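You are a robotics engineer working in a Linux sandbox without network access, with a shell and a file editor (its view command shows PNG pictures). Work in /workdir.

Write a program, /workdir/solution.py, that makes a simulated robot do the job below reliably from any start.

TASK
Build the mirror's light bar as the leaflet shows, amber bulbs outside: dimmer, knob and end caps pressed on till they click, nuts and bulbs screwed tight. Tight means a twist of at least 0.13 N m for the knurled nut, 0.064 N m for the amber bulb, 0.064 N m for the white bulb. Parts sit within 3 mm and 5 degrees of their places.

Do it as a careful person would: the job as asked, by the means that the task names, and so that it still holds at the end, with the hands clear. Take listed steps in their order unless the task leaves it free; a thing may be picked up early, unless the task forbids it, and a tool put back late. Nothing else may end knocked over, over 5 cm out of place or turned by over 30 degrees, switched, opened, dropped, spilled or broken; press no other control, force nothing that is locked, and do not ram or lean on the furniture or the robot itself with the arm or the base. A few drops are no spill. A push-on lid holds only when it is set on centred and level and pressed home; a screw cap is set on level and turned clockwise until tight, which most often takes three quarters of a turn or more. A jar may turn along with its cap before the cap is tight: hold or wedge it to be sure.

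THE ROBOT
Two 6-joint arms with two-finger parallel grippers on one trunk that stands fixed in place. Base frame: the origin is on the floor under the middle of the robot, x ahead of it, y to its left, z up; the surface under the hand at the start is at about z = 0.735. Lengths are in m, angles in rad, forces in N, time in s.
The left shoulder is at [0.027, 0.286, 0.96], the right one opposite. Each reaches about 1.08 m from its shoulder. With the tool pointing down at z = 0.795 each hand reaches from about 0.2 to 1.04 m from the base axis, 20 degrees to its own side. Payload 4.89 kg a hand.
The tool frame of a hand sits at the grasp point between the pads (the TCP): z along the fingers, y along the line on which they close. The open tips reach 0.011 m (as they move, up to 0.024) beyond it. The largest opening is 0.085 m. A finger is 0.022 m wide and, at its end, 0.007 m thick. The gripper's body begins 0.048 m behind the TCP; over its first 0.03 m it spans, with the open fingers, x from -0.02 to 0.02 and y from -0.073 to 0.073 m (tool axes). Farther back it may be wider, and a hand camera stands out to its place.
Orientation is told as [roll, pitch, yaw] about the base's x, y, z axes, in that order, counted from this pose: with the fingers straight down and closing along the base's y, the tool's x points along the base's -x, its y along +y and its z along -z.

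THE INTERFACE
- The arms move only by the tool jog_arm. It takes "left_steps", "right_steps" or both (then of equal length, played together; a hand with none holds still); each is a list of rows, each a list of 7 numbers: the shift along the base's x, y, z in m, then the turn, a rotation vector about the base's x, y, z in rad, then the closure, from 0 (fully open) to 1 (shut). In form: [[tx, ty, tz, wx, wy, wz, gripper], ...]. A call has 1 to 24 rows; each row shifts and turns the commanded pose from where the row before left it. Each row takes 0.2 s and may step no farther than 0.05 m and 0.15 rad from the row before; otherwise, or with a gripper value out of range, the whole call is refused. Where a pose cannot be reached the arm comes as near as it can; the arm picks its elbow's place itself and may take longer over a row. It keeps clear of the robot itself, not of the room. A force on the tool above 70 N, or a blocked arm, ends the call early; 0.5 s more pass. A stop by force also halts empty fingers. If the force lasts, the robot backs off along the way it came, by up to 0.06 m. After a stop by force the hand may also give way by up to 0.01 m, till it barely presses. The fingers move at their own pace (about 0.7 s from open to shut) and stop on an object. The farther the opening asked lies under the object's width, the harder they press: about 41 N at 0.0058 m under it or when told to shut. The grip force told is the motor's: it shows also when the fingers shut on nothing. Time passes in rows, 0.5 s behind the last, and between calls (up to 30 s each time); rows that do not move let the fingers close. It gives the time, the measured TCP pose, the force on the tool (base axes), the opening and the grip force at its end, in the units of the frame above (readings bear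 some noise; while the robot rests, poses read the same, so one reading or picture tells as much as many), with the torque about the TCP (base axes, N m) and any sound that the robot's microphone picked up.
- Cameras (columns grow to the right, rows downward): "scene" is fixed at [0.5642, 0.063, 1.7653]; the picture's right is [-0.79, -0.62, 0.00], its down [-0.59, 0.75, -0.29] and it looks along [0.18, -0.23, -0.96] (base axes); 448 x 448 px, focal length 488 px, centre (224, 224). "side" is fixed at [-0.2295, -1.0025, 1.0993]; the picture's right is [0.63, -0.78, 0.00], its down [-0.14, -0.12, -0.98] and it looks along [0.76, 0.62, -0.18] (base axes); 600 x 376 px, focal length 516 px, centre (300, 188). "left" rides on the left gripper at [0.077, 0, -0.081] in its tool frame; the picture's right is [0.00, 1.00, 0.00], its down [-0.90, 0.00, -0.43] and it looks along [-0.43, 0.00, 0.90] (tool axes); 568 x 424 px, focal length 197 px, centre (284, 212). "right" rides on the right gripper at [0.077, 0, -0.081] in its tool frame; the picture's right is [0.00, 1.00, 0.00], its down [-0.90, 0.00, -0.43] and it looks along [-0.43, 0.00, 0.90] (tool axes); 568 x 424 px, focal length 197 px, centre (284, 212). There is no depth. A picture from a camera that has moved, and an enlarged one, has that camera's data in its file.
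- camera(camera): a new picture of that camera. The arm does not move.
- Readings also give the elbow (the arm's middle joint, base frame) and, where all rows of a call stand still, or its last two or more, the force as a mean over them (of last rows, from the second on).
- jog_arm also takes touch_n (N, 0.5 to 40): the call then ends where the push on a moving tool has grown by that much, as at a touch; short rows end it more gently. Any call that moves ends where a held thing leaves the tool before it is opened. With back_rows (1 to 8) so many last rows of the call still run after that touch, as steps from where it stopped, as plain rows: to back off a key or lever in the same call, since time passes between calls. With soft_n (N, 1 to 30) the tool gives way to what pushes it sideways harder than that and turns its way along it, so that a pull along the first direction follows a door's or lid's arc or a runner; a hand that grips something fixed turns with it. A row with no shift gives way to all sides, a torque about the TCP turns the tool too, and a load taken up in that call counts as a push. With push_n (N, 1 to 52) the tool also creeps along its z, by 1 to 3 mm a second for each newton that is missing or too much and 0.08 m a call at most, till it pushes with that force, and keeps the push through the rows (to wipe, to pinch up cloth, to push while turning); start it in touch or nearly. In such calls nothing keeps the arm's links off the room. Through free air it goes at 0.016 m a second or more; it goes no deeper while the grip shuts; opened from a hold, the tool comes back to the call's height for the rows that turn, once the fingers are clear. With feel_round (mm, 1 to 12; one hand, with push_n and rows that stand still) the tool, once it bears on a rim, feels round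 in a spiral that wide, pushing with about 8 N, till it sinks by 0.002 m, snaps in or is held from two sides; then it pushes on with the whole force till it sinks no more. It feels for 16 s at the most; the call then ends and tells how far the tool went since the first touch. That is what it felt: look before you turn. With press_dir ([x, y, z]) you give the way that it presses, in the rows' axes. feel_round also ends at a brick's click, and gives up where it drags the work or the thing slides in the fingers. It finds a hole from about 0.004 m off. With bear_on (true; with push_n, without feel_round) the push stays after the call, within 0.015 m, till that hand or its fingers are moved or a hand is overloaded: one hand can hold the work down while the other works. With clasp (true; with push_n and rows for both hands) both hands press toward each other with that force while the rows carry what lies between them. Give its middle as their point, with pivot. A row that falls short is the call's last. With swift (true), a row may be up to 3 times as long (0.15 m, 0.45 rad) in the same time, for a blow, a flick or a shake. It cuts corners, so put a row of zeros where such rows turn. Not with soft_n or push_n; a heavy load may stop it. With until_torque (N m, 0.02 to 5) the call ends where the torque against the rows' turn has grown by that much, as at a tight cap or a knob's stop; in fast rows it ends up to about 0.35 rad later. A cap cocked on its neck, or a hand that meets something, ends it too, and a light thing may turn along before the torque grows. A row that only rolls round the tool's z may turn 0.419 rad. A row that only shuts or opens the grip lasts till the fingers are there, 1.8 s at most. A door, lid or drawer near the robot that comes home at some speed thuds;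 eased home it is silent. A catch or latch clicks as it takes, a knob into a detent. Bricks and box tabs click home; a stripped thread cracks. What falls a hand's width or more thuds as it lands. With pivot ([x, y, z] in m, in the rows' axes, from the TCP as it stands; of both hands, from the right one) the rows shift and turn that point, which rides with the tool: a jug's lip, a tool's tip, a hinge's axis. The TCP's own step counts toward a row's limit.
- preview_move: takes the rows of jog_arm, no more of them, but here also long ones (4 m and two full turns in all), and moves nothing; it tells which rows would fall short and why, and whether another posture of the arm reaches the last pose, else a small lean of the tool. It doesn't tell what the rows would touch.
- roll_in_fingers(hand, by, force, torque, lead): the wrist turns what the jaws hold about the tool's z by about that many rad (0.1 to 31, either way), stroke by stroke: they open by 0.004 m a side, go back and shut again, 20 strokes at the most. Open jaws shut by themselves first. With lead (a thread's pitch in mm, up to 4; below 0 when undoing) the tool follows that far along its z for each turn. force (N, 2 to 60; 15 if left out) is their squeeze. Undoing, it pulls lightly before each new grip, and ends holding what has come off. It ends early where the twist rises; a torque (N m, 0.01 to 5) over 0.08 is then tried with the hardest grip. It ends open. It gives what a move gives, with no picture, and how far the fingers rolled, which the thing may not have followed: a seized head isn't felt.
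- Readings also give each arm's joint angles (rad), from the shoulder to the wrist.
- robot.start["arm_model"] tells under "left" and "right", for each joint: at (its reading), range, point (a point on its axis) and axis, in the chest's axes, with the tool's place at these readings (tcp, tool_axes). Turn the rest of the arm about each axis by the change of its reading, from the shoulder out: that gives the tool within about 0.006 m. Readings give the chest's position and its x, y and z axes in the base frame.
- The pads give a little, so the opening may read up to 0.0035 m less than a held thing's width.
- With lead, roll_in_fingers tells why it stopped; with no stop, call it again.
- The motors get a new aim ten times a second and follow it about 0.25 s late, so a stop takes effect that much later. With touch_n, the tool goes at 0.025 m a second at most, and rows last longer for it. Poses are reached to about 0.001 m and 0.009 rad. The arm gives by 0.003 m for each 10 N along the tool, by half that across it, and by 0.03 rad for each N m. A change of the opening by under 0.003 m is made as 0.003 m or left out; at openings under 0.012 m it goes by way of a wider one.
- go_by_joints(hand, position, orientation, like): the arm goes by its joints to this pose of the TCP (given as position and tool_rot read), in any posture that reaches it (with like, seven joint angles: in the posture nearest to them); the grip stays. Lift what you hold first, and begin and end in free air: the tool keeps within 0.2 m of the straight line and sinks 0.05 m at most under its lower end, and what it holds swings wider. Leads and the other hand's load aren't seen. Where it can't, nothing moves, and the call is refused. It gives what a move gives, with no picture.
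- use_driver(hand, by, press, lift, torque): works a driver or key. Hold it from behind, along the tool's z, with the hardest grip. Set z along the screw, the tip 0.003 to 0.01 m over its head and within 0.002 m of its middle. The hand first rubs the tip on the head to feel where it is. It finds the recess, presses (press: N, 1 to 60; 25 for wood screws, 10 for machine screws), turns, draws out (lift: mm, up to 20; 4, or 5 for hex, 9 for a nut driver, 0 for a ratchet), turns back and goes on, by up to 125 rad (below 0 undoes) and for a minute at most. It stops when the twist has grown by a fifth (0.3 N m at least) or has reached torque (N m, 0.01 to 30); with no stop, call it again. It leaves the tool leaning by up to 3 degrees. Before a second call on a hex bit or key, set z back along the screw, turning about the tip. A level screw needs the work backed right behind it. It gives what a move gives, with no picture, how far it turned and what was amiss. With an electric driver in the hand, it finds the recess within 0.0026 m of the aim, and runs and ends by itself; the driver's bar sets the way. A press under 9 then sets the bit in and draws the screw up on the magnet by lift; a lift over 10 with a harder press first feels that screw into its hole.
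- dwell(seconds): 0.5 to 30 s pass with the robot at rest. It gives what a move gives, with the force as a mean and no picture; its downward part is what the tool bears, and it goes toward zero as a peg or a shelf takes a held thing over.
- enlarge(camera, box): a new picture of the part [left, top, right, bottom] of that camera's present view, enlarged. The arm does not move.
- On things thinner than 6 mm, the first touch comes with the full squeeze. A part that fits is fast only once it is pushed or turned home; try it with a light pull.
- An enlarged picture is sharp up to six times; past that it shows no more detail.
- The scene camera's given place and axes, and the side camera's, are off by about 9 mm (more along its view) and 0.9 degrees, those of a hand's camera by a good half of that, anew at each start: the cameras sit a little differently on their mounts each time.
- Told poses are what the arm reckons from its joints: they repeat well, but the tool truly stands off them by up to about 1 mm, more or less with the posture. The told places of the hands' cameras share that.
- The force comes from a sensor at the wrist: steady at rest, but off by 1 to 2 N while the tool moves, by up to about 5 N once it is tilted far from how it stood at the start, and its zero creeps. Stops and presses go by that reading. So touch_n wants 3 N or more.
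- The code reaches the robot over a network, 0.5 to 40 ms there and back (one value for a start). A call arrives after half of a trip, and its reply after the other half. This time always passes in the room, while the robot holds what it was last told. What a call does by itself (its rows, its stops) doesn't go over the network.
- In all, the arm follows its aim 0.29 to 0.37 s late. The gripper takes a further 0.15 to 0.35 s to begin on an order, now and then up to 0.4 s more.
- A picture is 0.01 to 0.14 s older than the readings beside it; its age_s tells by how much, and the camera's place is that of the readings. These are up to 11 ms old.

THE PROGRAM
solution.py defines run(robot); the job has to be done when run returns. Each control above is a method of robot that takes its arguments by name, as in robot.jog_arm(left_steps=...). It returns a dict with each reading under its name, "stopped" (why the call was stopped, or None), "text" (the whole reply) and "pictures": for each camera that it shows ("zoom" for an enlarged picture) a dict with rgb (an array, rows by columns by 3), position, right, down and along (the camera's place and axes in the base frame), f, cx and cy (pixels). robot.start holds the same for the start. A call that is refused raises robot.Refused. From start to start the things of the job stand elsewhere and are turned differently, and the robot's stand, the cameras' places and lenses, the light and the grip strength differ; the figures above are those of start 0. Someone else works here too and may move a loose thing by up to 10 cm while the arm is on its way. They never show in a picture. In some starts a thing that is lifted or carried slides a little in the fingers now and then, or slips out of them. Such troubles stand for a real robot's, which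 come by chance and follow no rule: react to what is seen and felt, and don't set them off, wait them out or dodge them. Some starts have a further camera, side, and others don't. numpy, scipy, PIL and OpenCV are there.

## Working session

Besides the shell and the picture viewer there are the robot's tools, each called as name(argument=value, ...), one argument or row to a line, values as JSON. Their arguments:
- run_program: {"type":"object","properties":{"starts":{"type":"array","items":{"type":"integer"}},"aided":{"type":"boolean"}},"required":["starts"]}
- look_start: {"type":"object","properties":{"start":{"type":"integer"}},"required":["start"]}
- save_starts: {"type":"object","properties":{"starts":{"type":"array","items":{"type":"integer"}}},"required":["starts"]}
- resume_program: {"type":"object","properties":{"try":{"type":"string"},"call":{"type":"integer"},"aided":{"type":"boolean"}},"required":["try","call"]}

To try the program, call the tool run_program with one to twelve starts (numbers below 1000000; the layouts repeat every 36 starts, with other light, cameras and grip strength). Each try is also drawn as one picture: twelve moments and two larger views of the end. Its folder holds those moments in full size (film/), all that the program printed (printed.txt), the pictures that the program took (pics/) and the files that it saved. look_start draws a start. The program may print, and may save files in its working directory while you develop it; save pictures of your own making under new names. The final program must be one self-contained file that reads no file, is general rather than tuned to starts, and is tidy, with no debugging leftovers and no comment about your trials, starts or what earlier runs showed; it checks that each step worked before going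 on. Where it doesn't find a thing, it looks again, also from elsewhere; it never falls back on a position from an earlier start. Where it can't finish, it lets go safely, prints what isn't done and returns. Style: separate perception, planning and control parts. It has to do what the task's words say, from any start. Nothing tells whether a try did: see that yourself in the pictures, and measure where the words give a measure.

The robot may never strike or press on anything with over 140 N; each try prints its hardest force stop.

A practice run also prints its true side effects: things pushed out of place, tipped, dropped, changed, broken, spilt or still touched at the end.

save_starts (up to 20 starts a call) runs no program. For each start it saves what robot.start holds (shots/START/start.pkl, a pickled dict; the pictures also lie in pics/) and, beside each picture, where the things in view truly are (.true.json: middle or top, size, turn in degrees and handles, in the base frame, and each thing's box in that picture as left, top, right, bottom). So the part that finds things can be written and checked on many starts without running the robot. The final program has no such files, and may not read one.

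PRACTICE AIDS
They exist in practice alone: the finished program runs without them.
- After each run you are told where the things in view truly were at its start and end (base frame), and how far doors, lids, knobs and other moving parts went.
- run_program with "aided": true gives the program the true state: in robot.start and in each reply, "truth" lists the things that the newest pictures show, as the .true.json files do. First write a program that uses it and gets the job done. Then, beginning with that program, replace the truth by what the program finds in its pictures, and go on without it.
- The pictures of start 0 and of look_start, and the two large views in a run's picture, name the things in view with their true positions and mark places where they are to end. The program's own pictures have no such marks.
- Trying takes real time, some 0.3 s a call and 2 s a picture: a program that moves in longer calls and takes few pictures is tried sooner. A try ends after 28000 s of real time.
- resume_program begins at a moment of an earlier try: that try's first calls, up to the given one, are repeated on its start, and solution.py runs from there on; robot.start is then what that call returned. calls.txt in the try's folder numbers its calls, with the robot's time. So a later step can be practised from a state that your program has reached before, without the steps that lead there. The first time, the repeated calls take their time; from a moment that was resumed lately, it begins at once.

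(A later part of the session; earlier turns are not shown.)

```bash
cd /workdir && cat src/44_plan.py src/60_hand.py
```

```text
@dataclass
class Fitting:
    """How a kind of part goes on; heights are in mm above its seat."""
    entry: float  # where it first meets the rail's pins, studs or sockets
    caught: float  # below this they hold it in line
    most_tilt: float  # of the tool that brings it, in degrees
    clicks: bool = False
    thread: float = 0.0  # where its thread takes
    lead: float = 0.0
    torque: float = 0.0
    squeeze: float = 0.0  # of the fingers while they run it down its thread

    @property
    def force(self):
        """A push that leads it onto its seat, yet is too light to shift it in the fingers."""
        return 11 if self.clicks else 8


FITTINGS = {
    "dimmer": Fitting(8, 6.3, 1, clicks=True),
    "cover": Fitting(32, 9, 26),
    "nut": Fitting(11, 8, 1, thread=5, lead=0.8, torque=0.18, squeeze=20),
    "knob": Fitting(11, 6, 1, clicks=True),
    "cap": Fitting(11, 6, 1, clicks=True),
    "rosette": Fitting(29, 12, 26),
    "sleeve": Fitting(19, 8, 38),
    "bulb": Fitting(20, 14, 76, thread=8.4, lead=2.8, torque=0.1, squeeze=8),
}


@dataclass
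class Seat:
    """A part's place in the rail's frame, in mm."""
    kind: str
    x: float
    height: float

    @property
    def fitting(self):
        return FITTINGS[self.kind.split()[-1]]

    @property
    def pose(self):
        return pose((self.x * MM, 0, self.height * MM), turn(UP * np.pi / 2) if self.kind == "cap" else None)

    def carries(self, rail, thing):
        """Whether a part stands on this seat's pins, stud or socket already."""
        off = inverse(rail @ self.pose) @ thing.pose
        return (thing.kind == self.kind and off[2, 2] > 0.985 and np.hypot(*off[:2, 3]) < 0.003
                and off[2, 3] < self.fitting.caught * MM)

    def __str__(self):
        return f"the {self.kind} at {self.x:+.0f} mm"


# The leaflet's steps, in their order.
LEAFLET = [
    [Seat("dimmer", 0, BASE_TOP)],
    [Seat("cover", 0, BASE_TOP)],
    [Seat("nut", x, COVER_TOP) for x in STUDS],
    [Seat("knob", 0, COVER_TOP + 3)] + [Seat("cap", x, BASE_TOP) for x in CAP_PLACES],
    [Seat("rosette", x, COVER_TOP) for x in SOCKETS],
    [Seat("sleeve", x, COVER_TOP + 10) for x in SOCKETS],
    [Seat(f"{colour} bulb", x, 110) for colour, x in zip(("amber", "white", "white", "amber"), SOCKETS)],
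]

BOXES = ("dimmer", "cap", "cover")
TILTS = np.array([0, -12, 12, -25, 25, -37, 37, -45, 45, -53, 53]) * DEG
HOVER = 0.045


@dataclass
class Move:
    """How a hand takes a part (`grasp` is the tool's pose in the part's frame) and where it brings it.

    With a seat, the part is fitted there; otherwise it is set down at the goal, or pulled there over the bench.
    """
    thing: Thing
    hand: str
    grasp: np.ndarray
    width: float
    opening: float
    cost: float
    goal: np.ndarray = None
    seat: Seat = None
    pulled: bool = False
    askew: np.ndarray = field(default_factory=pose)  # how the closing fingers turn the part, in its own frame

    @property
    def approach(self):
        """The tool's pose before it comes down around the part."""
        tool = self.thing.pose @ self.grasp
        return shifted(tool, (0.025 if self.pulled else HOVER) * way_out(tool))


def cheapest_first(moves):
    return sorted(moves, key=lambda move: move.cost)


def grip_axes(thing):
    """Axes of the tool whose pads would lie flat on a part, or touch it on a diameter."""
    axes = thing.pose[:3, :3]
    if "bulb" in thing.kind:
        every = [turn(UP * yaw) @ turn(EX * roll * DEG) @ tool_axes(0, tilt)
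                 for yaw in YAWS for roll in (0, -18, 18, -28, 28) for tilt in TILTS]
        return [a for a in every if abs(a[:, 1] @ axes[:, 2]) < 0.42]
    if thing.kind in BOXES:
        sides = {"cover": (1,), "dimmer": (0, 1), "cap": (0, 1, 2)}[thing.kind]
        lines = [sign * axes[:, k] for k in sides for sign in (1, -1)]
    else:
        level = unit(np.cross(axes[:, 2], EY if abs(axes[2, 2]) > 0.99 else UP))
        lines = [turn(axes[:, 2] * yaw) @ level for yaw in YAWS]
    downs = [(y, unit(y * y[2] - UP)) for y in lines if abs(y[2]) < 0.48]
    return [np.c_[np.cross(y, z), y, z] @ turn(EY * tilt) for y, z in downs for tilt in TILTS]


def grips(thing, up):
    """Triples (tool pose, width, cost) of grips whose tips stay off the ground, now and when `up` points up."""
    main, points, centre = apply(thing.pose, thing.shape.solids[0].points), thing.points, thing.middle
    deepest, room = 0.6 * thing.shape.middle[2], 0.0018
    if thing.kind == "rosette" and thing.upright:  # its rim is so low that the tips go right down to the bench
        deepest, room = thing.shape.middle[2], 0.0
    low = thing.kind == "rosette" or (thing.kind in BOXES and not thing.upright and thing.pose[2, :3] @ up > 0.5)
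    shifts = range(-100, 101, 20) if thing.kind == "cover" else (0, -4.5, 4.5) + (-8.5, 8.5) * bool(low)
    choices = [(shift * MM, deepest) for shift in shifts]
    if "bulb" in thing.kind:
        centre, deepest, choices = thing.pose[:3, 3], 0.014, [(0, 0.014), (0, 0.005)]
    floors = [(normal, (points @ normal).min() + room) for normal in (UP, thing.pose[:3, :3] @ up)]
    least = 0.002 if floors[1][0][2] > 0.5 else 0.001 if thing.kind == "rosette" or "bulb" in thing.kind else -0.003
    for axes, (shift, depth) in itertools.product(grip_axes(thing), choices):
        x, y, z = axes.T
        width = 2 * GLOBE * MM if "bulb" in thing.kind else round(np.ptp(main @ y), 3)
        start = centre + shift * (unit(x * (1, 1, 0)) if thing.kind == "cover" else x)
        for normal, level in floors:
            corner = start @ normal - 0.011 * abs(normal @ x) - (width / 2 + 0.0105) * abs(normal @ y)
            depth = min(depth, (corner - level) / max(-normal @ z, 0.05))
        if depth > least:
            off_centre = (shift / 0.06) ** 2 if thing.kind == "cover" else abs(shift) / 0.02
            cost = (0.6 * (angle_between(z, -UP) / (45 * DEG)) ** 2 + 2 * abs(y[2]) + off_centre
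                    + ramp(depth, min(deepest, 0.008), 0.0) + ramp(depth, 0.002, -0.003))
            if "bulb" in thing.kind and not thing.upright:
                cost += 1.5 * ramp(x @ thing.pose[:3, 2], -0.25, 0.0)  # the globe would hide the base from the camera
            yield pose(start + (depth - finger_reach(width)) * z, axes), width, cost


def way_out(tools):
    """The direction in which open fingers leave a part: as nearly upward as they can without brushing it."""
    closing = tools[..., :3, 1]
    return unit(UP - closing * closing[..., 2:])


def strain(arm, tools, rise):
    """A cost for working at some tool poses and above them; infinite where that is out of reach."""
    joints, above = arm.solve(tools, 0.035), arm.solve(shifted(tools, rise), 0.035)
    cost = ramp(np.minimum(joints[..., 2], above[..., 2]), 0.75, 0.25) + 0.5 * ramp(np.abs(joints[..., 5]), 1.4, 3.0)
    return np.where(np.isfinite(cost), cost, np.inf)


def crowding(arm, space, tools, opening):
    """A cost for having the open gripper at some tool poses; infinite where it would touch something."""
    body = gripper_skin(round(opening, 3))
    room = np.minimum(space.clearance(arm, tools, body, 5),
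                      space.clearance(arm, shifted(tools, 0.02 * way_out(tools)), body, 5))
    return np.where(room > 0.0008, 3 * ramp(room, 0.008, 0.0) ** 2, np.inf)


def picks(arms, space, thing, up):
    """The ways to take a part that are in reach and clear, the best first."""
    options, moves = list(grips(thing, up)), []
    for (hand, arm), width in itertools.product(arms.items(), {width for _, width, _ in options}):
        tools, costs = (np.array([option[k] for option in options if option[1] == width]) for k in (0, 2))
        costs = costs + strain(arm, tools, HOVER * way_out(tools))
        tools, costs = tools[np.isfinite(costs)], costs[np.isfinite(costs)]
        if len(tools):
            openings = width + np.array([0.014, 0.007])
            extra = np.array([crowding(arm, space, tools, opening) for opening in openings]) + [[0], [0.5]]
            moves += [Move(thing, hand, inverse(thing.pose) @ tool, width, openings[k], cost)
                      for tool, k, cost in zip(tools, extra.argmin(0), costs + extra.min(0)) if np.isfinite(cost)]
    return cheapest_first(moves)


def deliveries(arms, space, moves, goals, most_tilt, rise):
    """For each goal that one of the moves can take its part to, the best such move."""
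    best = {}
    for hand, width in {(move.hand, move.width) for move in moves}:
        own = [move for move in moves if (move.hand, move.width) == (hand, width)]
        tools = np.array(goals)[:, None] @ np.array([move.grasp for move in own])
        tilts = np.arccos(np.clip(-tools[..., 2, 2], -1, 1))
        costs = [move.cost for move in own] + strain(arms[hand], tools, rise * UP) + 0.6 * (tilts / (45 * DEG)) ** 2
        costs[(tilts > most_tilt) | (np.abs(tools[..., 2, 1]) > 0.6)] = np.inf
        ranked = np.argsort(costs, axis=1)[:, :max(1200 // len(goals), 6)]
        pairs = [(g, m) for g, row in enumerate(ranked) for m in row if np.isfinite(costs[g, m])]
        if pairs:
            extras = crowding(arms[hand], space, shifted([tools[pair] for pair in pairs], 0.005 * UP), width + 0.007)
            for (g, m), extra in zip(pairs, extras):
                if costs[g, m] + extra < (best[g].cost if g in best else np.inf):
                    best[g] = replace(own[m], cost=costs[g, m] + extra, goal=goals[g])
    return cheapest_first(best.values())


def laid(thing, up):
    """A part's pose on the bench, with its middle over the origin, when the direction `up` of its own frame is up."""
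    axes = Rotation.align_vectors([UP], [up])[0].as_matrix()
    return pose(np.r_[-(axes @ thing.shape.middle)[:2], -(thing.shape.points @ axes.T)[:, 2].min()], axes)


def next_ups(thing):
    """Directions of a part's own frame that may be up when it is set down again, the more useful first."""
    now = thing.pose[2, :3]
    if "bulb" in thing.kind:
        spins = YAWS[::6] if thing.upright else [heading(now)]
        return [turn(UP * spin) @ (np.cos(BULB_LEAN), 0, np.sin(BULB_LEAN)) for spin in spins]
    if now[2] < -0.7:
        return [EY, -EY] + [EX, -EX] * (thing.kind not in BOXES)
    side = unit(now * (np.eye(3)[np.abs(now[:2]).argmax()] if thing.kind in BOXES else (1, 1, 0)))
    return [UP] if thing.upright else [UP, side]


def outward(rail, seat):
    """The direction from the rail's middle toward a seat."""
    return np.sign(seat.x) * rail[:3, 0]


class Planner:
    """Finds the next move that brings one part nearer to its seat. After setbacks it varies its choice of grip."""

    def __init__(self, arms, scene, thing, setbacks=0):
        self.arms, self.scene, self.thing, self.setbacks = arms, scene, thing, setbacks
        self.space = Space(scene.heights([thing]))

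    def picks(self, thing, up):
        chance, spread = np.random.default_rng(self.setbacks), np.clip(self.setbacks - 1, 0, 3)
        return cheapest_first(replace(move, cost=move.cost + spread * chance.random())
                              for move in picks(self.arms, self.space, thing, up))

    def to_seat(self, thing, seat):
        """The best move straight to the seat, or None."""
        if not (thing.upright or "bulb" in thing.kind):
            return None
        goals = [self.scene.rail @ seat.pose @ pose(axes=turn(UP * yaw))
                 for yaw in ((0, np.pi) if thing.kind in BOXES else YAWS)]
        if thing.kind == "cover":
            goals = [min(goals, key=lambda goal: angle_between(goal[:3, 0], thing.pose[:3, 0]))]
        moves = self.picks(thing, UP)
        groups = [(moves, goals)]
        if thing.kind == "cap":  # the fingers are wider than a cap, and must not stand out toward the cover
            away = outward(self.scene.rail, seat)
            groups = [([move for move in moves if goal[:3, :3] @ move.grasp[:3, 3] @ away > 0.003], [goal])
                      for goal in goals]
        found = [replace(move, seat=seat) for group in groups for move in deliveries(
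            self.arms, self.space, *group, seat.fitting.most_tilt * DEG, seat.fitting.entry * MM + 0.03)]
        return min(found, key=lambda move: move.cost, default=None)

    def at_seat(self, seat):
        """The best way to hold a part at its seat, or None if there is no room for that."""
        return self.to_seat(Thing(seat.kind, self.scene.rail @ seat.pose), seat)

    def spots(self, near, kept_free=False):
        """Places on the bench, outside cells to be kept free, with room for the part and for the fingers around it."""
        radius = np.linalg.norm(self.thing.shape.points - self.thing.shape.middle, axis=1).max()
        next_door = self.scene.wary & (np.abs(BENCH.xy[..., 1] - self.scene.rail[1, 3]) > 0.4)
        firm = distance_to(~self.scene.firm | kept_free | next_door) * BENCH.cell
        room = np.minimum(self.space.layers[0], firm + 0.008) - radius
        merit = np.minimum(room, 0.045) - 0.1 * np.linalg.norm(BENCH.xy - near, axis=-1)
        merit = np.where(room > 0.014, merit, -1).astype(np.float32)
        return [BENCH.xy[cell] for cell in BENCH.peaks(merit, -0.5, 0.03, 8)]

    def to_bench(self, moves, up, spots):
        """Those of some moves that can set the part down at one of the spots, the best first."""
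        rest, ranked = laid(self.thing, up), []
        for rank, spot in enumerate(spots):
            found = deliveries(self.arms, self.space, moves, [flat(spot, yaw) @ rest for yaw in YAWS], 56 * DEG, HOVER)
            round_one = up @ UP > 0.9 and self.thing.kind not in BOXES
            ranked += [replace(move, cost=move.cost + 0.15 * rank) for move in found[:1 if round_one else 24]]
            if len(ranked) >= 40:
                break
        return cheapest_first(ranked)

    def aside(self, kept_free):
        """A move that takes the part off some cells, or None."""
        up = next_ups(self.thing)[-1]
        moves = self.picks(self.thing, up)[:150]
        return next(iter(self.to_bench(moves, up, self.spots((0.66, self.thing.middle[1]), kept_free))), None)

    def toward(self, seat, thing=None, stops=2):
        """The first move on a way to the seat with so many stops at most, bearing the whole way's cost; or None."""
        thing = thing or self.thing
        best = self.to_seat(thing, seat)
        if not stops or thing.kind == "cover" or (best and (best.cost < 4 or seat.carries(self.scene.rail, thing))):
            return best
        spots = self.spots((0.66, apply(self.scene.rail, seat.pose[:3, 3])[1] / 3))
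        for further, up in itertools.product(range(stops), next_ups(thing)):
            tried = []
            for move in self.to_bench(self.picks(thing, up)[:150], up, spots):
                if len(tried) >= (5 if further else 10) or (best and best.cost < move.cost + 3):
                    break
                if all(gap(move.goal, other) > 0.02 or np.linalg.norm(turn_vector(move.goal @ inverse(other))) > 0.7
                       for other in tried):
                    tried.append(move.goal)
                    rest = self.toward(seat, Thing(thing.kind, move.goal), further)
                    if rest and (not best or move.cost + rest.cost + 1.5 < best.cost):
                        best = replace(move, cost=move.cost + rest.cost + 1.5)
            if best and best.cost < 9:
                break
        return best

    def pull(self, seat):
        """A move that draws the cover nearer with a finger in each of two of its holes; or None."""
        cover, moves = self.thing, []
        inward = cover.pose[:3, 1] * -np.sign(cover.pose[0, 1])
        shifts = np.arange(0, 0.12, 0.01)[:, None] * inward
        lifts = (self.to_seat(Thing("cover", shifted(cover.pose, shift)), seat) for shift in shifts)
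        needed = next((k for k, lift in enumerate(lifts) if lift and lift.cost < 6), len(shifts))
        ways = itertools.product(self.arms.items(), (*STUDS, 0), np.arange(15, 46, 5) * DEG, (1, -1))
        for (hand, arm), along, tilt, side in ways:
            axes, depth = tool_axes(heading(side * inward), side * tilt), 0.021 * np.sin(tilt) * np.cos(tilt)
            corner = apply(cover.pose, (along * MM, 0, COVER_HEIGHT * MM - depth)) + inward * depth / np.tan(2 * tilt)
            tool = pose(corner + 0.011 * side * axes[:, 0] - finger_reach(FULL_OPENING) * axes[:, 2], axes)
            tools = np.array([shifted(tool, shift) for shift in shifts[:needed + 3]])
            costs = strain(arm, tools, 0.025 * UP)
            last = np.cumprod(np.isfinite(costs + crowding(arm, self.space, tools, FULL_OPENING))).sum() - 1
            if last > 2:
                cost = costs[0] + abs(tilt - 25 * DEG) + abs(along) / 200 - last
                moves.append(Move(cover, hand, inverse(cover.pose) @ tool, 0, FULL_OPENING, cost,
                                  shifted(cover.pose, shifts[last]), pulled=True))
        return min(moves, key=lambda move: move.cost, default=None)

    def fetch(self):
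        """A move that brings the part nearer by a grip that is askew, or None."""
        thing, space, up, moves = self.thing, Space(self.scene.heights()), next_ups(self.thing)[-1], []
        for skew in np.array([15, -15, 30, -30, 45, -45]) * DEG:
            turned = Thing(thing.kind, pose(thing.middle, turn(UP * skew)) @ pose(-thing.middle) @ thing.pose)
            for move in [move for move in self.picks(turned, up) if move.width < 0.05][:25]:
                extra = crowding(self.arms[move.hand], space, (turned.pose @ move.grasp)[None], FULL_OPENING)[0]
                if np.isfinite(extra):
                    moves.append(replace(move, opening=FULL_OPENING, cost=move.cost + extra + 2 * abs(skew)))
        for move in self.to_bench(moves, up, self.spots((0.66, thing.middle[1]))):
            askew = inverse(thing.pose) @ move.thing.pose
            move = replace(move, thing=thing, grasp=askew @ move.grasp)
            if "bulb" in thing.kind:  # the fingers turn all but a globe in line
                return replace(move, goal=move.goal @ inverse(askew))
            return replace(move, askew=askew)
        return None

    def nearer(self, seat):
        """A move for a part that no plain grip can bring to its seat, or None."""
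        return self.pull(seat) if self.thing.kind == "cover" else self.fetch()


def headroom(arms, move):
    """A map of the level up to which things may stand without being in the way of a move."""
    start, shift = move.thing.pose, (move.goal - move.thing.pose)[:3, 3]
    places = [move.goal] if move.seat else []
    if move.pulled:
        places = [shifted(start, share * shift) for share in np.linspace(0, 1, 12)]
    tools = np.array([start] + places) @ move.grasp
    points = np.vstack([*apply(tools, gripper_skin(round(move.opening, 3))), *arms[move.hand].wrist_skin(tools),
                        *(apply(place, move.thing.shape.skin) for place in places)])
    levels = np.full(BENCH.shape, np.inf, np.float32)
    np.minimum.at(levels, BENCH.index(points), points[:, 2] - 0.006)
    return cv2.erode(levels, cv2.getStructuringElement(cv2.MORPH_ELLIPSE, (11, 11)))


def make_room(arms, scene, thing, seat):
    """Plan for a part as if its small neighbours were gone. Gives a move that takes one out of its way, or None."""
    cleared = copy.copy(scene)
    cleared.loose = [other for other in scene.loose if other is thing or other.kind in ("rack", "cover")]
    planner = Planner(arms, cleared, thing)
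    moves = list(filter(None, [planner.toward(seat) or planner.nearer(seat), planner.at_seat(seat)]))
    if not moves:
        return None
    levels = np.min([headroom(arms, move) for move in moves], 0)
    skins = {other: apply(other.pose, other.shape.skin) for other in scene.loose if other not in cleared.loose}
    in_the_way = [other for other, skin in skins.items() if np.any(skin[:, 2] > levels[BENCH.index(skin)])]
    return next(filter(None, (Planner(arms, scene, other).aside(levels < TABLE + 0.06) for other in in_the_way)), None)


def pairings(scene, seats):
    """Pairs of a part and a seat, the best first: parts that lie on the rail, then the rest from right to left."""
    pairs = []
    for kind in sorted({seat.kind for seat in seats}):
        things = sorted((thing for thing in scene.loose if thing.kind == kind), key=lambda thing: thing.middle[1])
        places = sorted((seat for seat in seats if seat.kind == kind), key=lambda seat: (scene.rail @ seat.pose)[1, 3])
        for (i, thing), (k, seat) in itertools.product(enumerate(things), enumerate(places)):
            on_rail = thing.propped and abs(apply(inverse(scene.rail), thing.middle)[1]) < 0.045
            pairs.append(((not seat.carries(scene.rail, thing), not on_rail, abs(i - k),
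                           gap(thing.pose, scene.rail @ seat.pose)), thing, seat))
    return [pair[1:] for pair in sorted(pairs, key=lambda pair: pair[0])]


def next_move(arms, scene, seats, setbacks):
    """The next move toward filling some seats, or None. Where seats or parts are hemmed in, it makes room first."""
    pairs = pairings(scene, seats)
    for scene.wary in (True, False):
        stuck = []
        for thing, seat in pairs:
            planner = Planner(arms, scene, thing, setbacks)
            if planner.at_seat(seat):
                if move := planner.toward(seat):
                    return move
                stuck.append(thing)
        for thing, seat in pairs:
            if move := make_room(arms, scene, thing, seat):
                return move
            if thing in stuck and (move := Planner(arms, scene, thing).nearer(seat)):
                return move
    return None


def screwing_grip(arms, space, thing):
    """The best grip from straight above on a part that stands on its thread."""
    for move in picks(arms, space, thing, UP):
        if move.grasp[2, 2] < -0.999 and np.hypot(*move.grasp[:2, 3]) < MM:
            return move
    raise Setback(f"no hand can turn the {thing.kind}")


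# ======================================================================================================================
# CONTROL
# ======================================================================================================================

WIDE_BOX = [95, 36, 473, 318]
SQUEEZE = 0.008  # how far under a part's width the fingers are asked to go
GIVE = 0.0003  # how far the arm yields for each newton
TOUCH = 4.0


class Link:
    """The robot, with its newest readings and what is known of its cameras' mounts."""

    def __init__(self, robot):
        self.robot, self.reply = robot, robot.start
        self.mounts = {name: CAMERA_ON_TOOL for name in HANDS}
        self.clicked = False  # whether the part that is being fitted has clicked home

    def move(self, control, **arguments):
        """Work a control. Gives the reason for an early stop, or None."""
        try:
            self.reply = getattr(self.robot, control)(**arguments)
        except self.robot.Refused as refusal:
            raise Setback(f"the robot refused {control}: {refusal}") from None
        for sound in re.findall("snap|click|pop", str(self.reply.get("heard"))):
            self.clicked = sound != "pop"
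        return self.reply["stopped"]


class Hand:
    """One arm with its gripper and camera. While it holds a part, at the pose `held`, `move` is the move under way."""

    def __init__(self, link, name):
        self.link, self.name = link, name
        self.arm = Arm(link.robot.start, name)
        self.side = 1 if name == "left" else -1
        self.asked = FULL_OPENING
        self.move = self.held = None

    def reading(self, what):
        return np.array(self.link.reply[f"{self.name}_{what}"], float)

    @property
    def tool(self):
        return pose(self.reading("position"), Rotation.from_euler("xyz", self.reading("tool_rot")).as_matrix() @ DOWN)

    @property
    def opening(self):
        return float(self.reading("opening"))

    @property
    def body(self):
        """Points on the gripper and on its load, in the tool's frame."""
        load = apply(self.held, self.move.thing.shape.skin) if self.move else np.zeros((0, 3))
        return np.vstack([gripper_skin(round(self.opening, 3)), load])

    @property
    def screens(self):
        """The solids that may stand between the camera and what it is to see, in the tool's frame."""
        load = self.move.thing.shape.at(self.held) if self.move else []
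        return [Solid(points) for points in gripper_pieces(self.opening)[:7]] + load

    def height_over(self, tool):
        """How many mm the tool stands higher than some pose."""
        return (self.tool[2, 3] - tool[2, 3]) / MM

    def check_hold(self):
        if self.move and not -0.0045 < self.opening - self.move.width < 0.004:
            kind, self.move = self.move.thing.kind, None
            raise Setback(f"the {kind} is not between the fingers")

    def jog(self, tools, **options):
        """Pass through tool poses, a row for each. Gives the reason for an early stop, or None."""
        path, closure = [self.tool, *tools], float(np.clip(1 - self.asked / FULL_OPENING, 0, 1))
        rows = [[*map(float, b[:3, 3] - a[:3, 3]), *map(float, turn_vector(b @ inverse(a))), closure]
                for a, b in zip(path, path[1:])]
        for first in range(0, len(rows), 24):
            stop = self.link.move("jog_arm", **{f"{self.name}_steps": rows[first:first + 24]}, **options)
            self.check_hold()
            if stop:
                return stop
        return None

    def stay(self, rows, **options):
        return self.jog([self.tool] * rows, **options)

    def line(self, goal, step=0.015, **options):
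        start = self.tool
        shift, twist = goal[:3, 3] - start[:3, 3], turn_vector(goal @ inverse(start))
        count = int(max(np.linalg.norm(shift) / step, np.linalg.norm(twist) / 0.1)) + 1
        return self.jog([pose(start[:3, 3] + share * shift, turn(share * twist) @ start[:3, :3])
                         for share in np.r_[np.linspace(0, 1, count + 1)[1:], 1]], **options)

    def rise(self, height):
        """Go up, as far as the arm reaches, without brushing what is between the fingers."""
        way = UP if self.move else way_out(self.tool)
        goals = [shifted(self.tool, share * height * way) for share in (1, 0.8, 0.6, 0.4)]
        self.line(next((goal for goal in goals if self.arm.reaches(goal)), goals[-1]))

    def travel(self, goal, space):
        route = plan_route(self.arm, space, np.delete(self.reading("joint angles"), 2), goal, self.body)
        if stop := self.jog(route + [goal]):
            raise Setback(f"the {self.name} arm was stopped on its way: {stop}")

    def park(self, space):
        place = pose((0.42, self.side * 0.57, 1.08), DOWN)
        if gap(self.tool, place) > 0.03:
            self.travel(place, space)

    def feel_to(self, goal):
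        """Go straight to a pose, but stop at a touch. Gives whether there was one."""
        return bool(self.line(goal, 0.005, touch_n=TOUCH))

    def push(self, force, **options):
        """Push down till a force is reached, then ease off."""
        for _ in range(3):
            self.stay(8, push_n=force, press_dir=[0, 0, -1], **options)
            if options or self.reading("wrist_force")[2] > force - 3:
                break
        for _ in range(3):
            if (left := self.reading("wrist_force")[2]) > TOUCH:
                self.line(shifted(self.tool, left * GIVE * UP))

    def set_opening(self, opening):
        opening = min(opening, FULL_OPENING)
        if opening != self.asked:
            self.asked = opening
            self.stay(2)

    def grip(self, move):
        held = inverse(self.tool) @ move.thing.pose @ move.askew
        self.set_opening(move.width - SQUEEZE)
        self.move, self.held = move, held
        self.check_hold()

    def release(self, opening):
        self.move = None
        self.set_opening(opening)

    def let_go(self):
        """Lower the load straight down till it rests on something, and leave it there."""
        self.feel_to(shifted(self.tool, (TABLE - self.tool[2, 3]) * UP))
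        self.release(self.opening + 0.01)
        self.rise(HOVER)

    def screw(self, fitting):
        """Turn what the fingers hold till it is tight. The last strokes are short, lest the rail turn along."""
        self.move = None
        free_run = 2 * np.pi * (fitting.thread / fitting.lead - 0.42)
        for _ in range(40):
            stop = self.link.move("roll_in_fingers", hand=self.name, by=float(np.clip(free_run, 0.5, 25)),
                                  force=fitting.squeeze, torque=fitting.torque, lead=fitting.lead)
            self.asked = self.opening
            if "torque asked" in str(stop):
                return
            free_run -= self.link.reply["fingers rolled"]
        raise Setback("a thread does not come tight")

    def look(self, box=WIDE_BOX):
        picture = self.link.robot.enlarge(camera=self.name, box=box)["pictures"]["zoom"]
        return View(picture, self.name, self.tool, self.opening, self.link.mounts)
```

```bash
cd /workdir && cat src/70_lookout.py src/80_fitter.py src/90_main.py
```

```text
# Where the hands look over the bench from: x, y and the tool's tilt.
STATIONS = {"right": [(0.65, -0.28, 0), (0.65, -0.56, 0), (0.70, -0.80, 0), (0.84, -0.52, -0.15), (0.82, -0.24, -0.15)],
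            "left": [(0.65, 0.0, 0), (0.65, 0.28, 0), (0.72, 0.48, 0), (0.84, 0.26, -0.15), (0.80, 0.0, -0.15)]}


class Lookout:
    """Moves the hands' cameras about and keeps the scene up to date."""

    def __init__(self, hands, scene):
        self.hands, self.scene = hands, scene
        self.surveys = 0
        self.calibrated = False

    def space(self, without=()):
        return Space(self.scene.heights(without))

    def look_from(self, hand, tool, space):
        for other in self.hands.values():
            if other is not hand:
                other.park(space)
        hand.travel(tool, space)
        return hand.look()

    def wide_views(self, space):
        """Pictures of the whole bench; each survey takes them from other places."""
        shift = np.array([(0, 0, 0), (-0.05, 0.07, -0.02), (0.04, -0.07, 0.02)][self.surveys % 3])
        for name, hand in self.hands.items():
            for x, y, tilt in STATIONS[name]:
                station = pose(shift + (x, y, 1.04), tool_axes(0, tilt))
                yield self.look_from(hand, raised(hand.arm, station, station[2, 3]), space)

    def rail_views(self, rail, space):
        """Closer pictures of the rail, with the cameras turned in several ways."""
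        for hand in reversed(self.hands.values()):
            for along, axes in ((0.07, tool_axes(1.5)), (0.1, tool_axes(0)), (0.07, tool_axes(-1.5)),
                                (0.05, turn(-hand.side * 0.4 * EX) @ tool_axes(0, -0.2))):
                tool = viewpoint(hand.arm, space, apply(rail, (hand.side * along, 0, 0.04)), [axes], 0.25)
                if tool is not None:
                    yield self.look_from(hand, tool, space)

    def calibrate(self, views, rail):
        """Find how the cameras sit on the hands, from the rail, the cover and the rack. Gives the rail's pose."""
        long_parts = [Thing("rail", rail)]
        for name in self.hands:
            own = [view for view in views if view.hand == name]
            long_parts[0].pose = aim_camera(own, long_parts[0].pose)
            calibrate(own, long_parts, (4, 3, 2, 1.5))
        long_parts += filter(None, (find_long_part(views, kind, long_parts[0].solids()) for kind in ("cover", "rack")))
        if calibrate(views, long_parts, (3, 2, 1.5, 1.2)) < 0.6:
            views[0].mounts.update(dict.fromkeys(HANDS, CAMERA_ON_TOOL))
            raise Setback("the cameras' pictures do not agree")
        self.calibrated = True
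        return long_parts[0].pose

    def locate_rail(self, views):
        """The rail's pose: it is sought where it last stood, then by its open sockets, then by its end caps."""
        if self.calibrated and self.follow_rail(views):
            return self.scene.rail
        if (rail := find_rail(views, self.scene.rail_shape)) is not None:
            return rail
        if self.calibrated and any(self.follow_rail(views, near=guess) for guess in cap_pairs(views)):
            return self.scene.rail
        raise Setback("the rail is not to be seen")

    def survey(self, wanted, seats):
        """Look over the whole bench for the rail, the wanted parts (a list of kinds) and all that is in the way.

        The parts for some seats are also sought on these seats and, if they are still missing, in any pose anywhere.
        """
        scene, space = self.scene, self.space()
        for hand in self.hands.values():
            hand.set_opening(FULL_OPENING)
        views = list(self.wide_views(space))
        self.surveys += 1
        rail = self.locate_rail(views)
        views += self.rail_views(rail, space)
        scene.rail = rail if self.calibrated else self.calibrate(views, rail)
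        self.follow_rail(views)
        scene.loose = []
        for seat in seats:
            seen = find_on_axis(views, seat.kind, rail @ seat.pose, seat.fitting.entry * MM, scene.solids())
            if seen.merit > 0.55 and (purity(views, seen, scene.solids()) or 0) > 0.3:
                scene.loose.append(seen)
        for kind in ["cover"] * ("cover" in scene.lacking(wanted)) + ["rack"]:
            scene.loose += filter(None, [find_long_part(views, kind, scene.solids())])
        scene.loose += find_parts(views, [kind for kind in scene.lacking(wanted) if kind != "cover"], scene.things())
        for kind in scene.lacking([seat.kind for seat in seats if seat.kind != "cover"]):
            scene.loose += filter(None, [find_stray(views, kind, scene.things())])
        scene.clutter, scene.firm = map_bench(views, scene.solids())

    def follow_rail(self, views, screens=(), near=None):
        """Refit the rail near its last pose, or near another. Gives whether it was found there."""
        scene = self.scene
        others = solids_of(scene.loose) + list(screens)
        near = scene.rail if near is None else near
        level = flat(near[:2, 3], heading(near[:, 0]))
        for wider, far in (((), 1), ((12, 10, 8, 6), 4)):
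            place, fit = fit_on_bench(views, scene.rail_shape, level, (*wider, 4, 2.5, 1.5, 1.2),
                                      (0.003 * far, 0.003 * far, 0.0005, 1e-5, 1e-5, 0.015 * far), others)
            if fit.support > 0.6 and fit.count > 50:
                scene.rail = place
                return True
        return False

    def looks(self, hand, targets, tool, space):
        """Pictures of some points: first from near a tool pose, then from higher up and from other sides."""
        above = np.r_[targets.mean(0)[:2], max(tool[2, 3], targets[:, 2].max()) + 0.05]
        higher = [raised(hand.arm, pose(above, tool_axes(hand.side * yaw)), above[2]) for yaw in (0, 1.5, -1.5)]
        for near in (tool, *higher):
            if (place := vantage(hand.arm, space, near, hand.body, hand.screens, targets)) is not None:
                yield self.look_from(hand, place, space)

    def confirm(self, hand, thing, tool):
        """Refit a loose part in a picture from near the place where it is to be gripped, or else from higher up."""
        others, best = self.scene.solids([thing]), replace(thing, merit=0.0)
        for view in self.looks(hand, thing.samples, tool, self.space()):
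            best = max(best, refit_nearby(view, thing, others), key=lambda seen: seen.merit)
            if best.merit > 0.33:
                break
        if best.merit < 0.22:
            raise Setback(f"the {thing.kind} is not where it was")
        thing.pose, thing.evidence = best.pose, best.evidence

    def sight_seat(self, hand, seat, tool):
        """From near a tool pose over a seat, refit the rail and the part in the hand."""
        targets = np.vstack([circle(12, SOCKET_TOP + 4, x, count=6) for x in SOCKETS if abs(x - seat.x) < 60])
        if seat.kind == "cap":
            targets = np.vstack([targets, lattice((seat.x,), (-28, -17, 17, 28), (BASE_TOP + 2, COVER_TOP))])
        for view in itertools.islice(self.looks(hand, apply(self.scene.rail, targets), tool, self.space()), 3):
            self.follow_held(hand, view)
            if self.follow_rail([view], hand.move.thing.shape.at(view.tool @ hand.held, PLAIN)):
                return
        raise Setback("the rail is not where it was")

    def follow_held(self, hand, view):
        """Take note if the part in a hand has slid. A bulb is free to swivel, so it is always refitted."""
        thing = hand.move.thing
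        held, fit = find_held(view, thing.kind, hand.held)
        slide = np.linalg.norm(apply(held, thing.shape.points) - apply(hand.held, thing.shape.points), axis=1).max()
        if fit.support > 0.5 and ("bulb" in thing.kind or slide > 0.0025):
            hand.held = held

    def check_seat(self, hand, seat, on_rail):
        """Look whether a part sits at its seat, if need be from several sides, and enter it as built."""
        scene, views = self.scene, []
        part = Thing(seat.kind, scene.rail @ on_rail)
        for view in self.looks(hand, part.samples, hand.tool, Space(scene.heights(added=[part]))):
            views.append(view)
            if not self.follow_rail(views, part.solids(PLAIN)) and seat.fitting.lead:
                continue  # the rail may have turned along with the screw
            seen = find_on_axis(views, seat.kind, scene.rail @ on_rail, seat.fitting.entry * MM, scene.solids())
            off = (seen.pose - scene.rail @ on_rail)[:3, 3] * (1, 1, 0.45 if "bulb" in seat.kind else 1)
            if seen.merit > 0.55 and np.linalg.norm(off) < 0.003:  # from above, a globe's height shows only roughly
                scene.built.append(Thing(seat.kind, on_rail))
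                return
        raise Setback(f"{seat} is not seen in its place")


class Fitter:
    """Carries out the planned moves."""

    def __init__(self, hands, scene, lookout):
        self.hands, self.scene, self.lookout = hands, scene, lookout
        self.arms = {name: hand.arm for name, hand in hands.items()}

    def carry_out(self, move):
        """Gives whether the move filled its seat. It is left undone if a closer look calls for another plan."""
        hand, thing = self.hands[move.hand], move.thing
        planned = thing.pose
        hand.set_opening(move.opening)
        self.lookout.confirm(hand, thing, planned @ move.grasp)
        turned = np.linalg.norm(turn_vector(thing.pose @ inverse(planned)))
        if gap(planned, thing.pose) > 0.003 or turned > 0.15 or not hand.arm.reaches(move.approach):
            return False
        self.reach_for(hand, move, self.lookout.space())
        if move.pulled:
            self.pull(hand, move)
            return False
        hand.grip(move)
        self.scene.loose.remove(thing)
        if move.seat:
            self.fit(hand, move)
        else:
            hand.rise(HOVER)
            self.set_down(hand, move.goal)
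        return bool(move.seat)

    def reach_for(self, hand, move, space):
        """Bring the open fingers down around a part."""
        tool = move.thing.pose @ move.grasp
        hand.travel(move.approach, space)
        if hand.feel_to(tool) and gap(hand.tool, tool) > 0.002:
            raise Setback(f"something keeps the fingers from the {move.thing.kind}")

    def pull(self, hand, move):
        stop = hand.line(move.goal @ move.grasp, 0.005, touch_n=20)
        hand.rise(0.025)
        play = 0.01 * unit((move.goal - move.thing.pose)[:3, 3])  # of the fingers in the holes
        move.thing.pose = shifted(move.goal, -play)
        if stop:
            raise Setback(f"the {move.thing.kind} is stuck on the bench")

    def set_down(self, hand, goal):
        move, tool = hand.move, goal @ inverse(hand.held)
        hand.travel(shifted(tool, HOVER * UP), self.lookout.space())
        self.lookout.follow_held(hand, hand.look())
        tool = goal @ inverse(hand.held)
        hand.line(shifted(tool, 0.015 * UP))
        if hand.feel_to(shifted(tool, -0.004 * UP)) and hand.height_over(tool) > 7:
            hand.rise(0.003)  # a tilted force sensor may tell a touch where there is none
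            hand.feel_to(shifted(tool, -0.004 * UP))
        if hand.height_over(tool) > 7:
            self.scene.firm &= ~BENCH.footprint(apply(goal, move.thing.shape.points))
            raise Setback(f"the place for the {move.thing.kind} is taken")
        self.scene.loose.append(replace(move.thing, pose=goal))
        hand.release(move.width + 0.007)
        hand.rise(HOVER)

    def fit(self, hand, move):
        """Bring the gripped part home on its seat, let go, and check it."""
        seat, fitting = move.seat, move.seat.fitting
        on_rail = inverse(self.scene.rail) @ move.goal
        if seat.carries(self.scene.rail, move.thing):
            hand.push(fitting.force)
        elif not any(self.insert(hand, seat, on_rail) for _ in range(3)):
            raise Setback(f"{seat} does not go on")
        if fitting.clicks:
            self.press_home(hand, Thing(seat.kind, self.scene.rail @ on_rail))
        if fitting.lead:
            hand = self.screw(hand, seat)
        hand.release(max(move.width + 0.007, hand.asked))
        hand.rise(HOVER)
        self.lookout.check_seat(hand, seat, on_rail)
        hand.link.clicked = False

    def insert(self, hand, seat, on_rail):
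        """Lift the held part, sight its seat and lower it onto that. Gives whether the seat has caught it."""
        fitting = seat.fitting
        clear = COVER_HEIGHT if seat.kind == "cap" else fitting.entry
        aside = 0.002 * outward(self.scene.rail, seat) * (seat.kind == "cap")  # clear of the cover's end

        def tool_at(height):
            """The tool's pose when the part is so many mm above its seat."""
            return shifted(self.scene.rail @ on_rail @ inverse(hand.held), height * MM * UP)

        hand.rise(HOVER)
        self.lookout.sight_seat(hand, seat, tool_at(clear + 12))
        hand.travel(shifted(tool_at(clear + 12), aside), self.lookout.space())
        self.lookout.follow_held(hand, hand.look())
        hand.line(shifted(tool_at(clear + 6), aside))
        if seat.kind == "cap":
            hand.feel_to(shifted(tool_at(fitting.entry + 6), aside))
            hand.line(tool_at(fitting.entry + 4))
        hand.link.clicked = False
        return (self.lower_bulb if "bulb" in seat.kind else self.lower_part)(hand, fitting, tool_at(0))

    def lower_part(self, hand, fitting, seated):
        """Lower the tool toward its pose `seated`, and feel round if the part lands beside its pins or stud."""
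        def caught():
            return hand.link.clicked or hand.height_over(seated) < fitting.caught

        hand.feel_to(shifted(seated, (fitting.thread - 3) * MM * UP))
        for search in ({}, {"feel_round": 3 if fitting.clicks else 5}, {}):
            if not caught():
                hand.push(fitting.force, **search)
        return caught()

    def lower_bulb(self, hand, fitting, seated):
        """Like lower_part. But a bulb would swivel if its tip slid over the rim, so it is lifted from spot to spot."""
        swivel = unit(np.cross(seated[:3, 1], UP))
        for offset in (0, 5, -5, 10, -10):
            spot = shifted(seated, offset * MM * swivel)
            if offset:
                hand.rise(0.006)
                hand.line(shifted(spot, (fitting.entry + 6) * MM * UP))
            if not hand.feel_to(shifted(spot, (fitting.thread - 4) * MM * UP)):
                break
            if hand.height_over(seated) < fitting.entry - 1.5:
                hand.push(fitting.force)
            if hand.height_over(seated) < fitting.entry - 4:
                if offset:
                    hand.line(shifted(seated, hand.height_over(seated) * MM * UP))
                    hand.push(fitting.force)
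                return fitting.thread - 4 < hand.height_over(seated) < fitting.caught
        return False

    def press_home(self, hand, part):
        """Press a part till it clicks: by the grip or, if that is too weak, with the finger tips on its top."""
        for force in (12, 26):
            if not hand.link.clicked:
                hand.push(force)
        hand.release(hand.move.width + 0.007)
        if hand.link.clicked:
            return
        opening, top = 0.014, apply(part.pose, part.shape.solids[0].points)[:, 2].max()
        tool = pose(np.r_[hand.tool[:2, 3], top + finger_reach(opening)], hand.tool[:3, :3])
        hand.line(shifted(tool, 0.014 * UP))
        hand.set_opening(opening)
        if not hand.feel_to(shifted(tool, -0.004 * UP)):
            raise Setback(f"the {part.kind} is not felt on its seat")
        for force in (42, 50):
            if not hand.link.clicked:
                hand.push(force)
        hand.rise(0.01)
        if not hand.link.clicked:
            raise Setback(f"the {part.kind} does not click home")

    def screw(self, hand, seat):
        """Screw a part tight, with a new grip if the hand is not on its axis. Gives the hand that did it."""
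        tool, part = hand.tool, Thing(seat.kind, shifted(self.scene.rail @ seat.pose, seat.fitting.thread * MM * UP))
        if angle_between(tool[:3, 2], -UP) > 2 * DEG or np.hypot(*hand.held[:2, 3]) > 0.0015:
            hand.release(hand.move.width + 0.007)
            hand.rise(HOVER)
            move = screwing_grip(self.arms, self.lookout.space(), part)
            space = Space(self.scene.heights(added=[part]))
            if move.hand != hand.name:
                hand.park(space)
            hand = self.hands[move.hand]
            hand.set_opening(move.opening)
            self.reach_for(hand, move, space)
            hand.grip(move)
        hand.screw(seat.fitting)
        return hand

    def clear_hands(self):
        """Put down what a hand still holds, and lift both hands clear of the bench."""
        for hand in self.hands.values():
            if hand.move:
                hand.rise(HOVER)
                self.put_away(hand)
            elif hand.tool[2, 3] < TABLE + 0.16:
                hand.release(hand.opening + 0.01)
                hand.rise(HOVER)

    def put_away(self, hand):
        move = replace(hand.move, grasp=inverse(hand.held))
        planner = Planner(self.arms, self.scene, move.thing)
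        spots = planner.spots(hand.tool[:2, 3])
        for up in (next_ups(move.thing)[-1], next_ups(move.thing)[0]):
            if found := planner.to_bench([move], up, spots):
                self.set_down(hand, found[0].goal)
                return
        hand.let_go()


# ======================================================================================================================
# THE JOB
# ======================================================================================================================

MOST_SETBACKS = 8
MOST_MOVES = 30


@contextmanager
def reported(setbacks):
    """Print and list a step that fails, or whose pictures or plans can't be worked out, and go on behind it."""
    try:
        yield
    except (Setback, ArithmeticError, LookupError, ValueError, cv2.error) as setback:
        print(f"Setback: {setback}.")
        setbacks.append(setback)


class Job:
    def __init__(self, robot):
        link = Link(robot)
        self.hands, self.scene = {name: Hand(link, name) for name in HANDS}, Scene()
        self.lookout = Lookout(self.hands, self.scene)
        self.fitter = Fitter(self.hands, self.scene, self.lookout)
        self.open_seats = [seat for step in LEAFLET for seat in step]
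        self.in_doubt = True

    def advance(self, seats, setbacks):
        """Make one move toward filling some seats."""
        if self.in_doubt:
            self.fitter.clear_hands()
            self.lookout.survey([seat.kind for seat in self.open_seats], seats)
        self.in_doubt = True
        move = next_move(self.fitter.arms, self.scene, seats, setbacks)
        if move is None:
            raise Setback(f"no way is found to bring {seats[0]}")
        if self.fitter.carry_out(move):
            self.open_seats.remove(move.seat)
        self.in_doubt = False

    def do_step(self, step):
        """Fill the seats of one of the leaflet's steps. Gives whether that worked."""
        setbacks = []
        for _ in range(MOST_MOVES):
            seats = [seat for seat in step if seat in self.open_seats]
            if not seats or len(setbacks) > MOST_SETBACKS:
                break
            with reported(setbacks):
                self.advance(seats, len(setbacks))
        return not any(seat in self.open_seats for seat in step)

    def finish(self):
        """Leave nothing in the fingers, and take the hands out of the way."""
        with reported([]):
            self.fitter.clear_hands()
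        for hand in self.hands.values():
            with reported([]):
                if hand.move:
                    hand.let_go()
                hand.park(self.lookout.space())


def run(robot):
    job = Job(robot)
    for step in LEAFLET:
        if not job.do_step(step):
            break
    job.finish()
    print("Not done: " + ", ".join(map(str, job.open_seats)) + "." if job.open_seats else "The light bar is built.")
```

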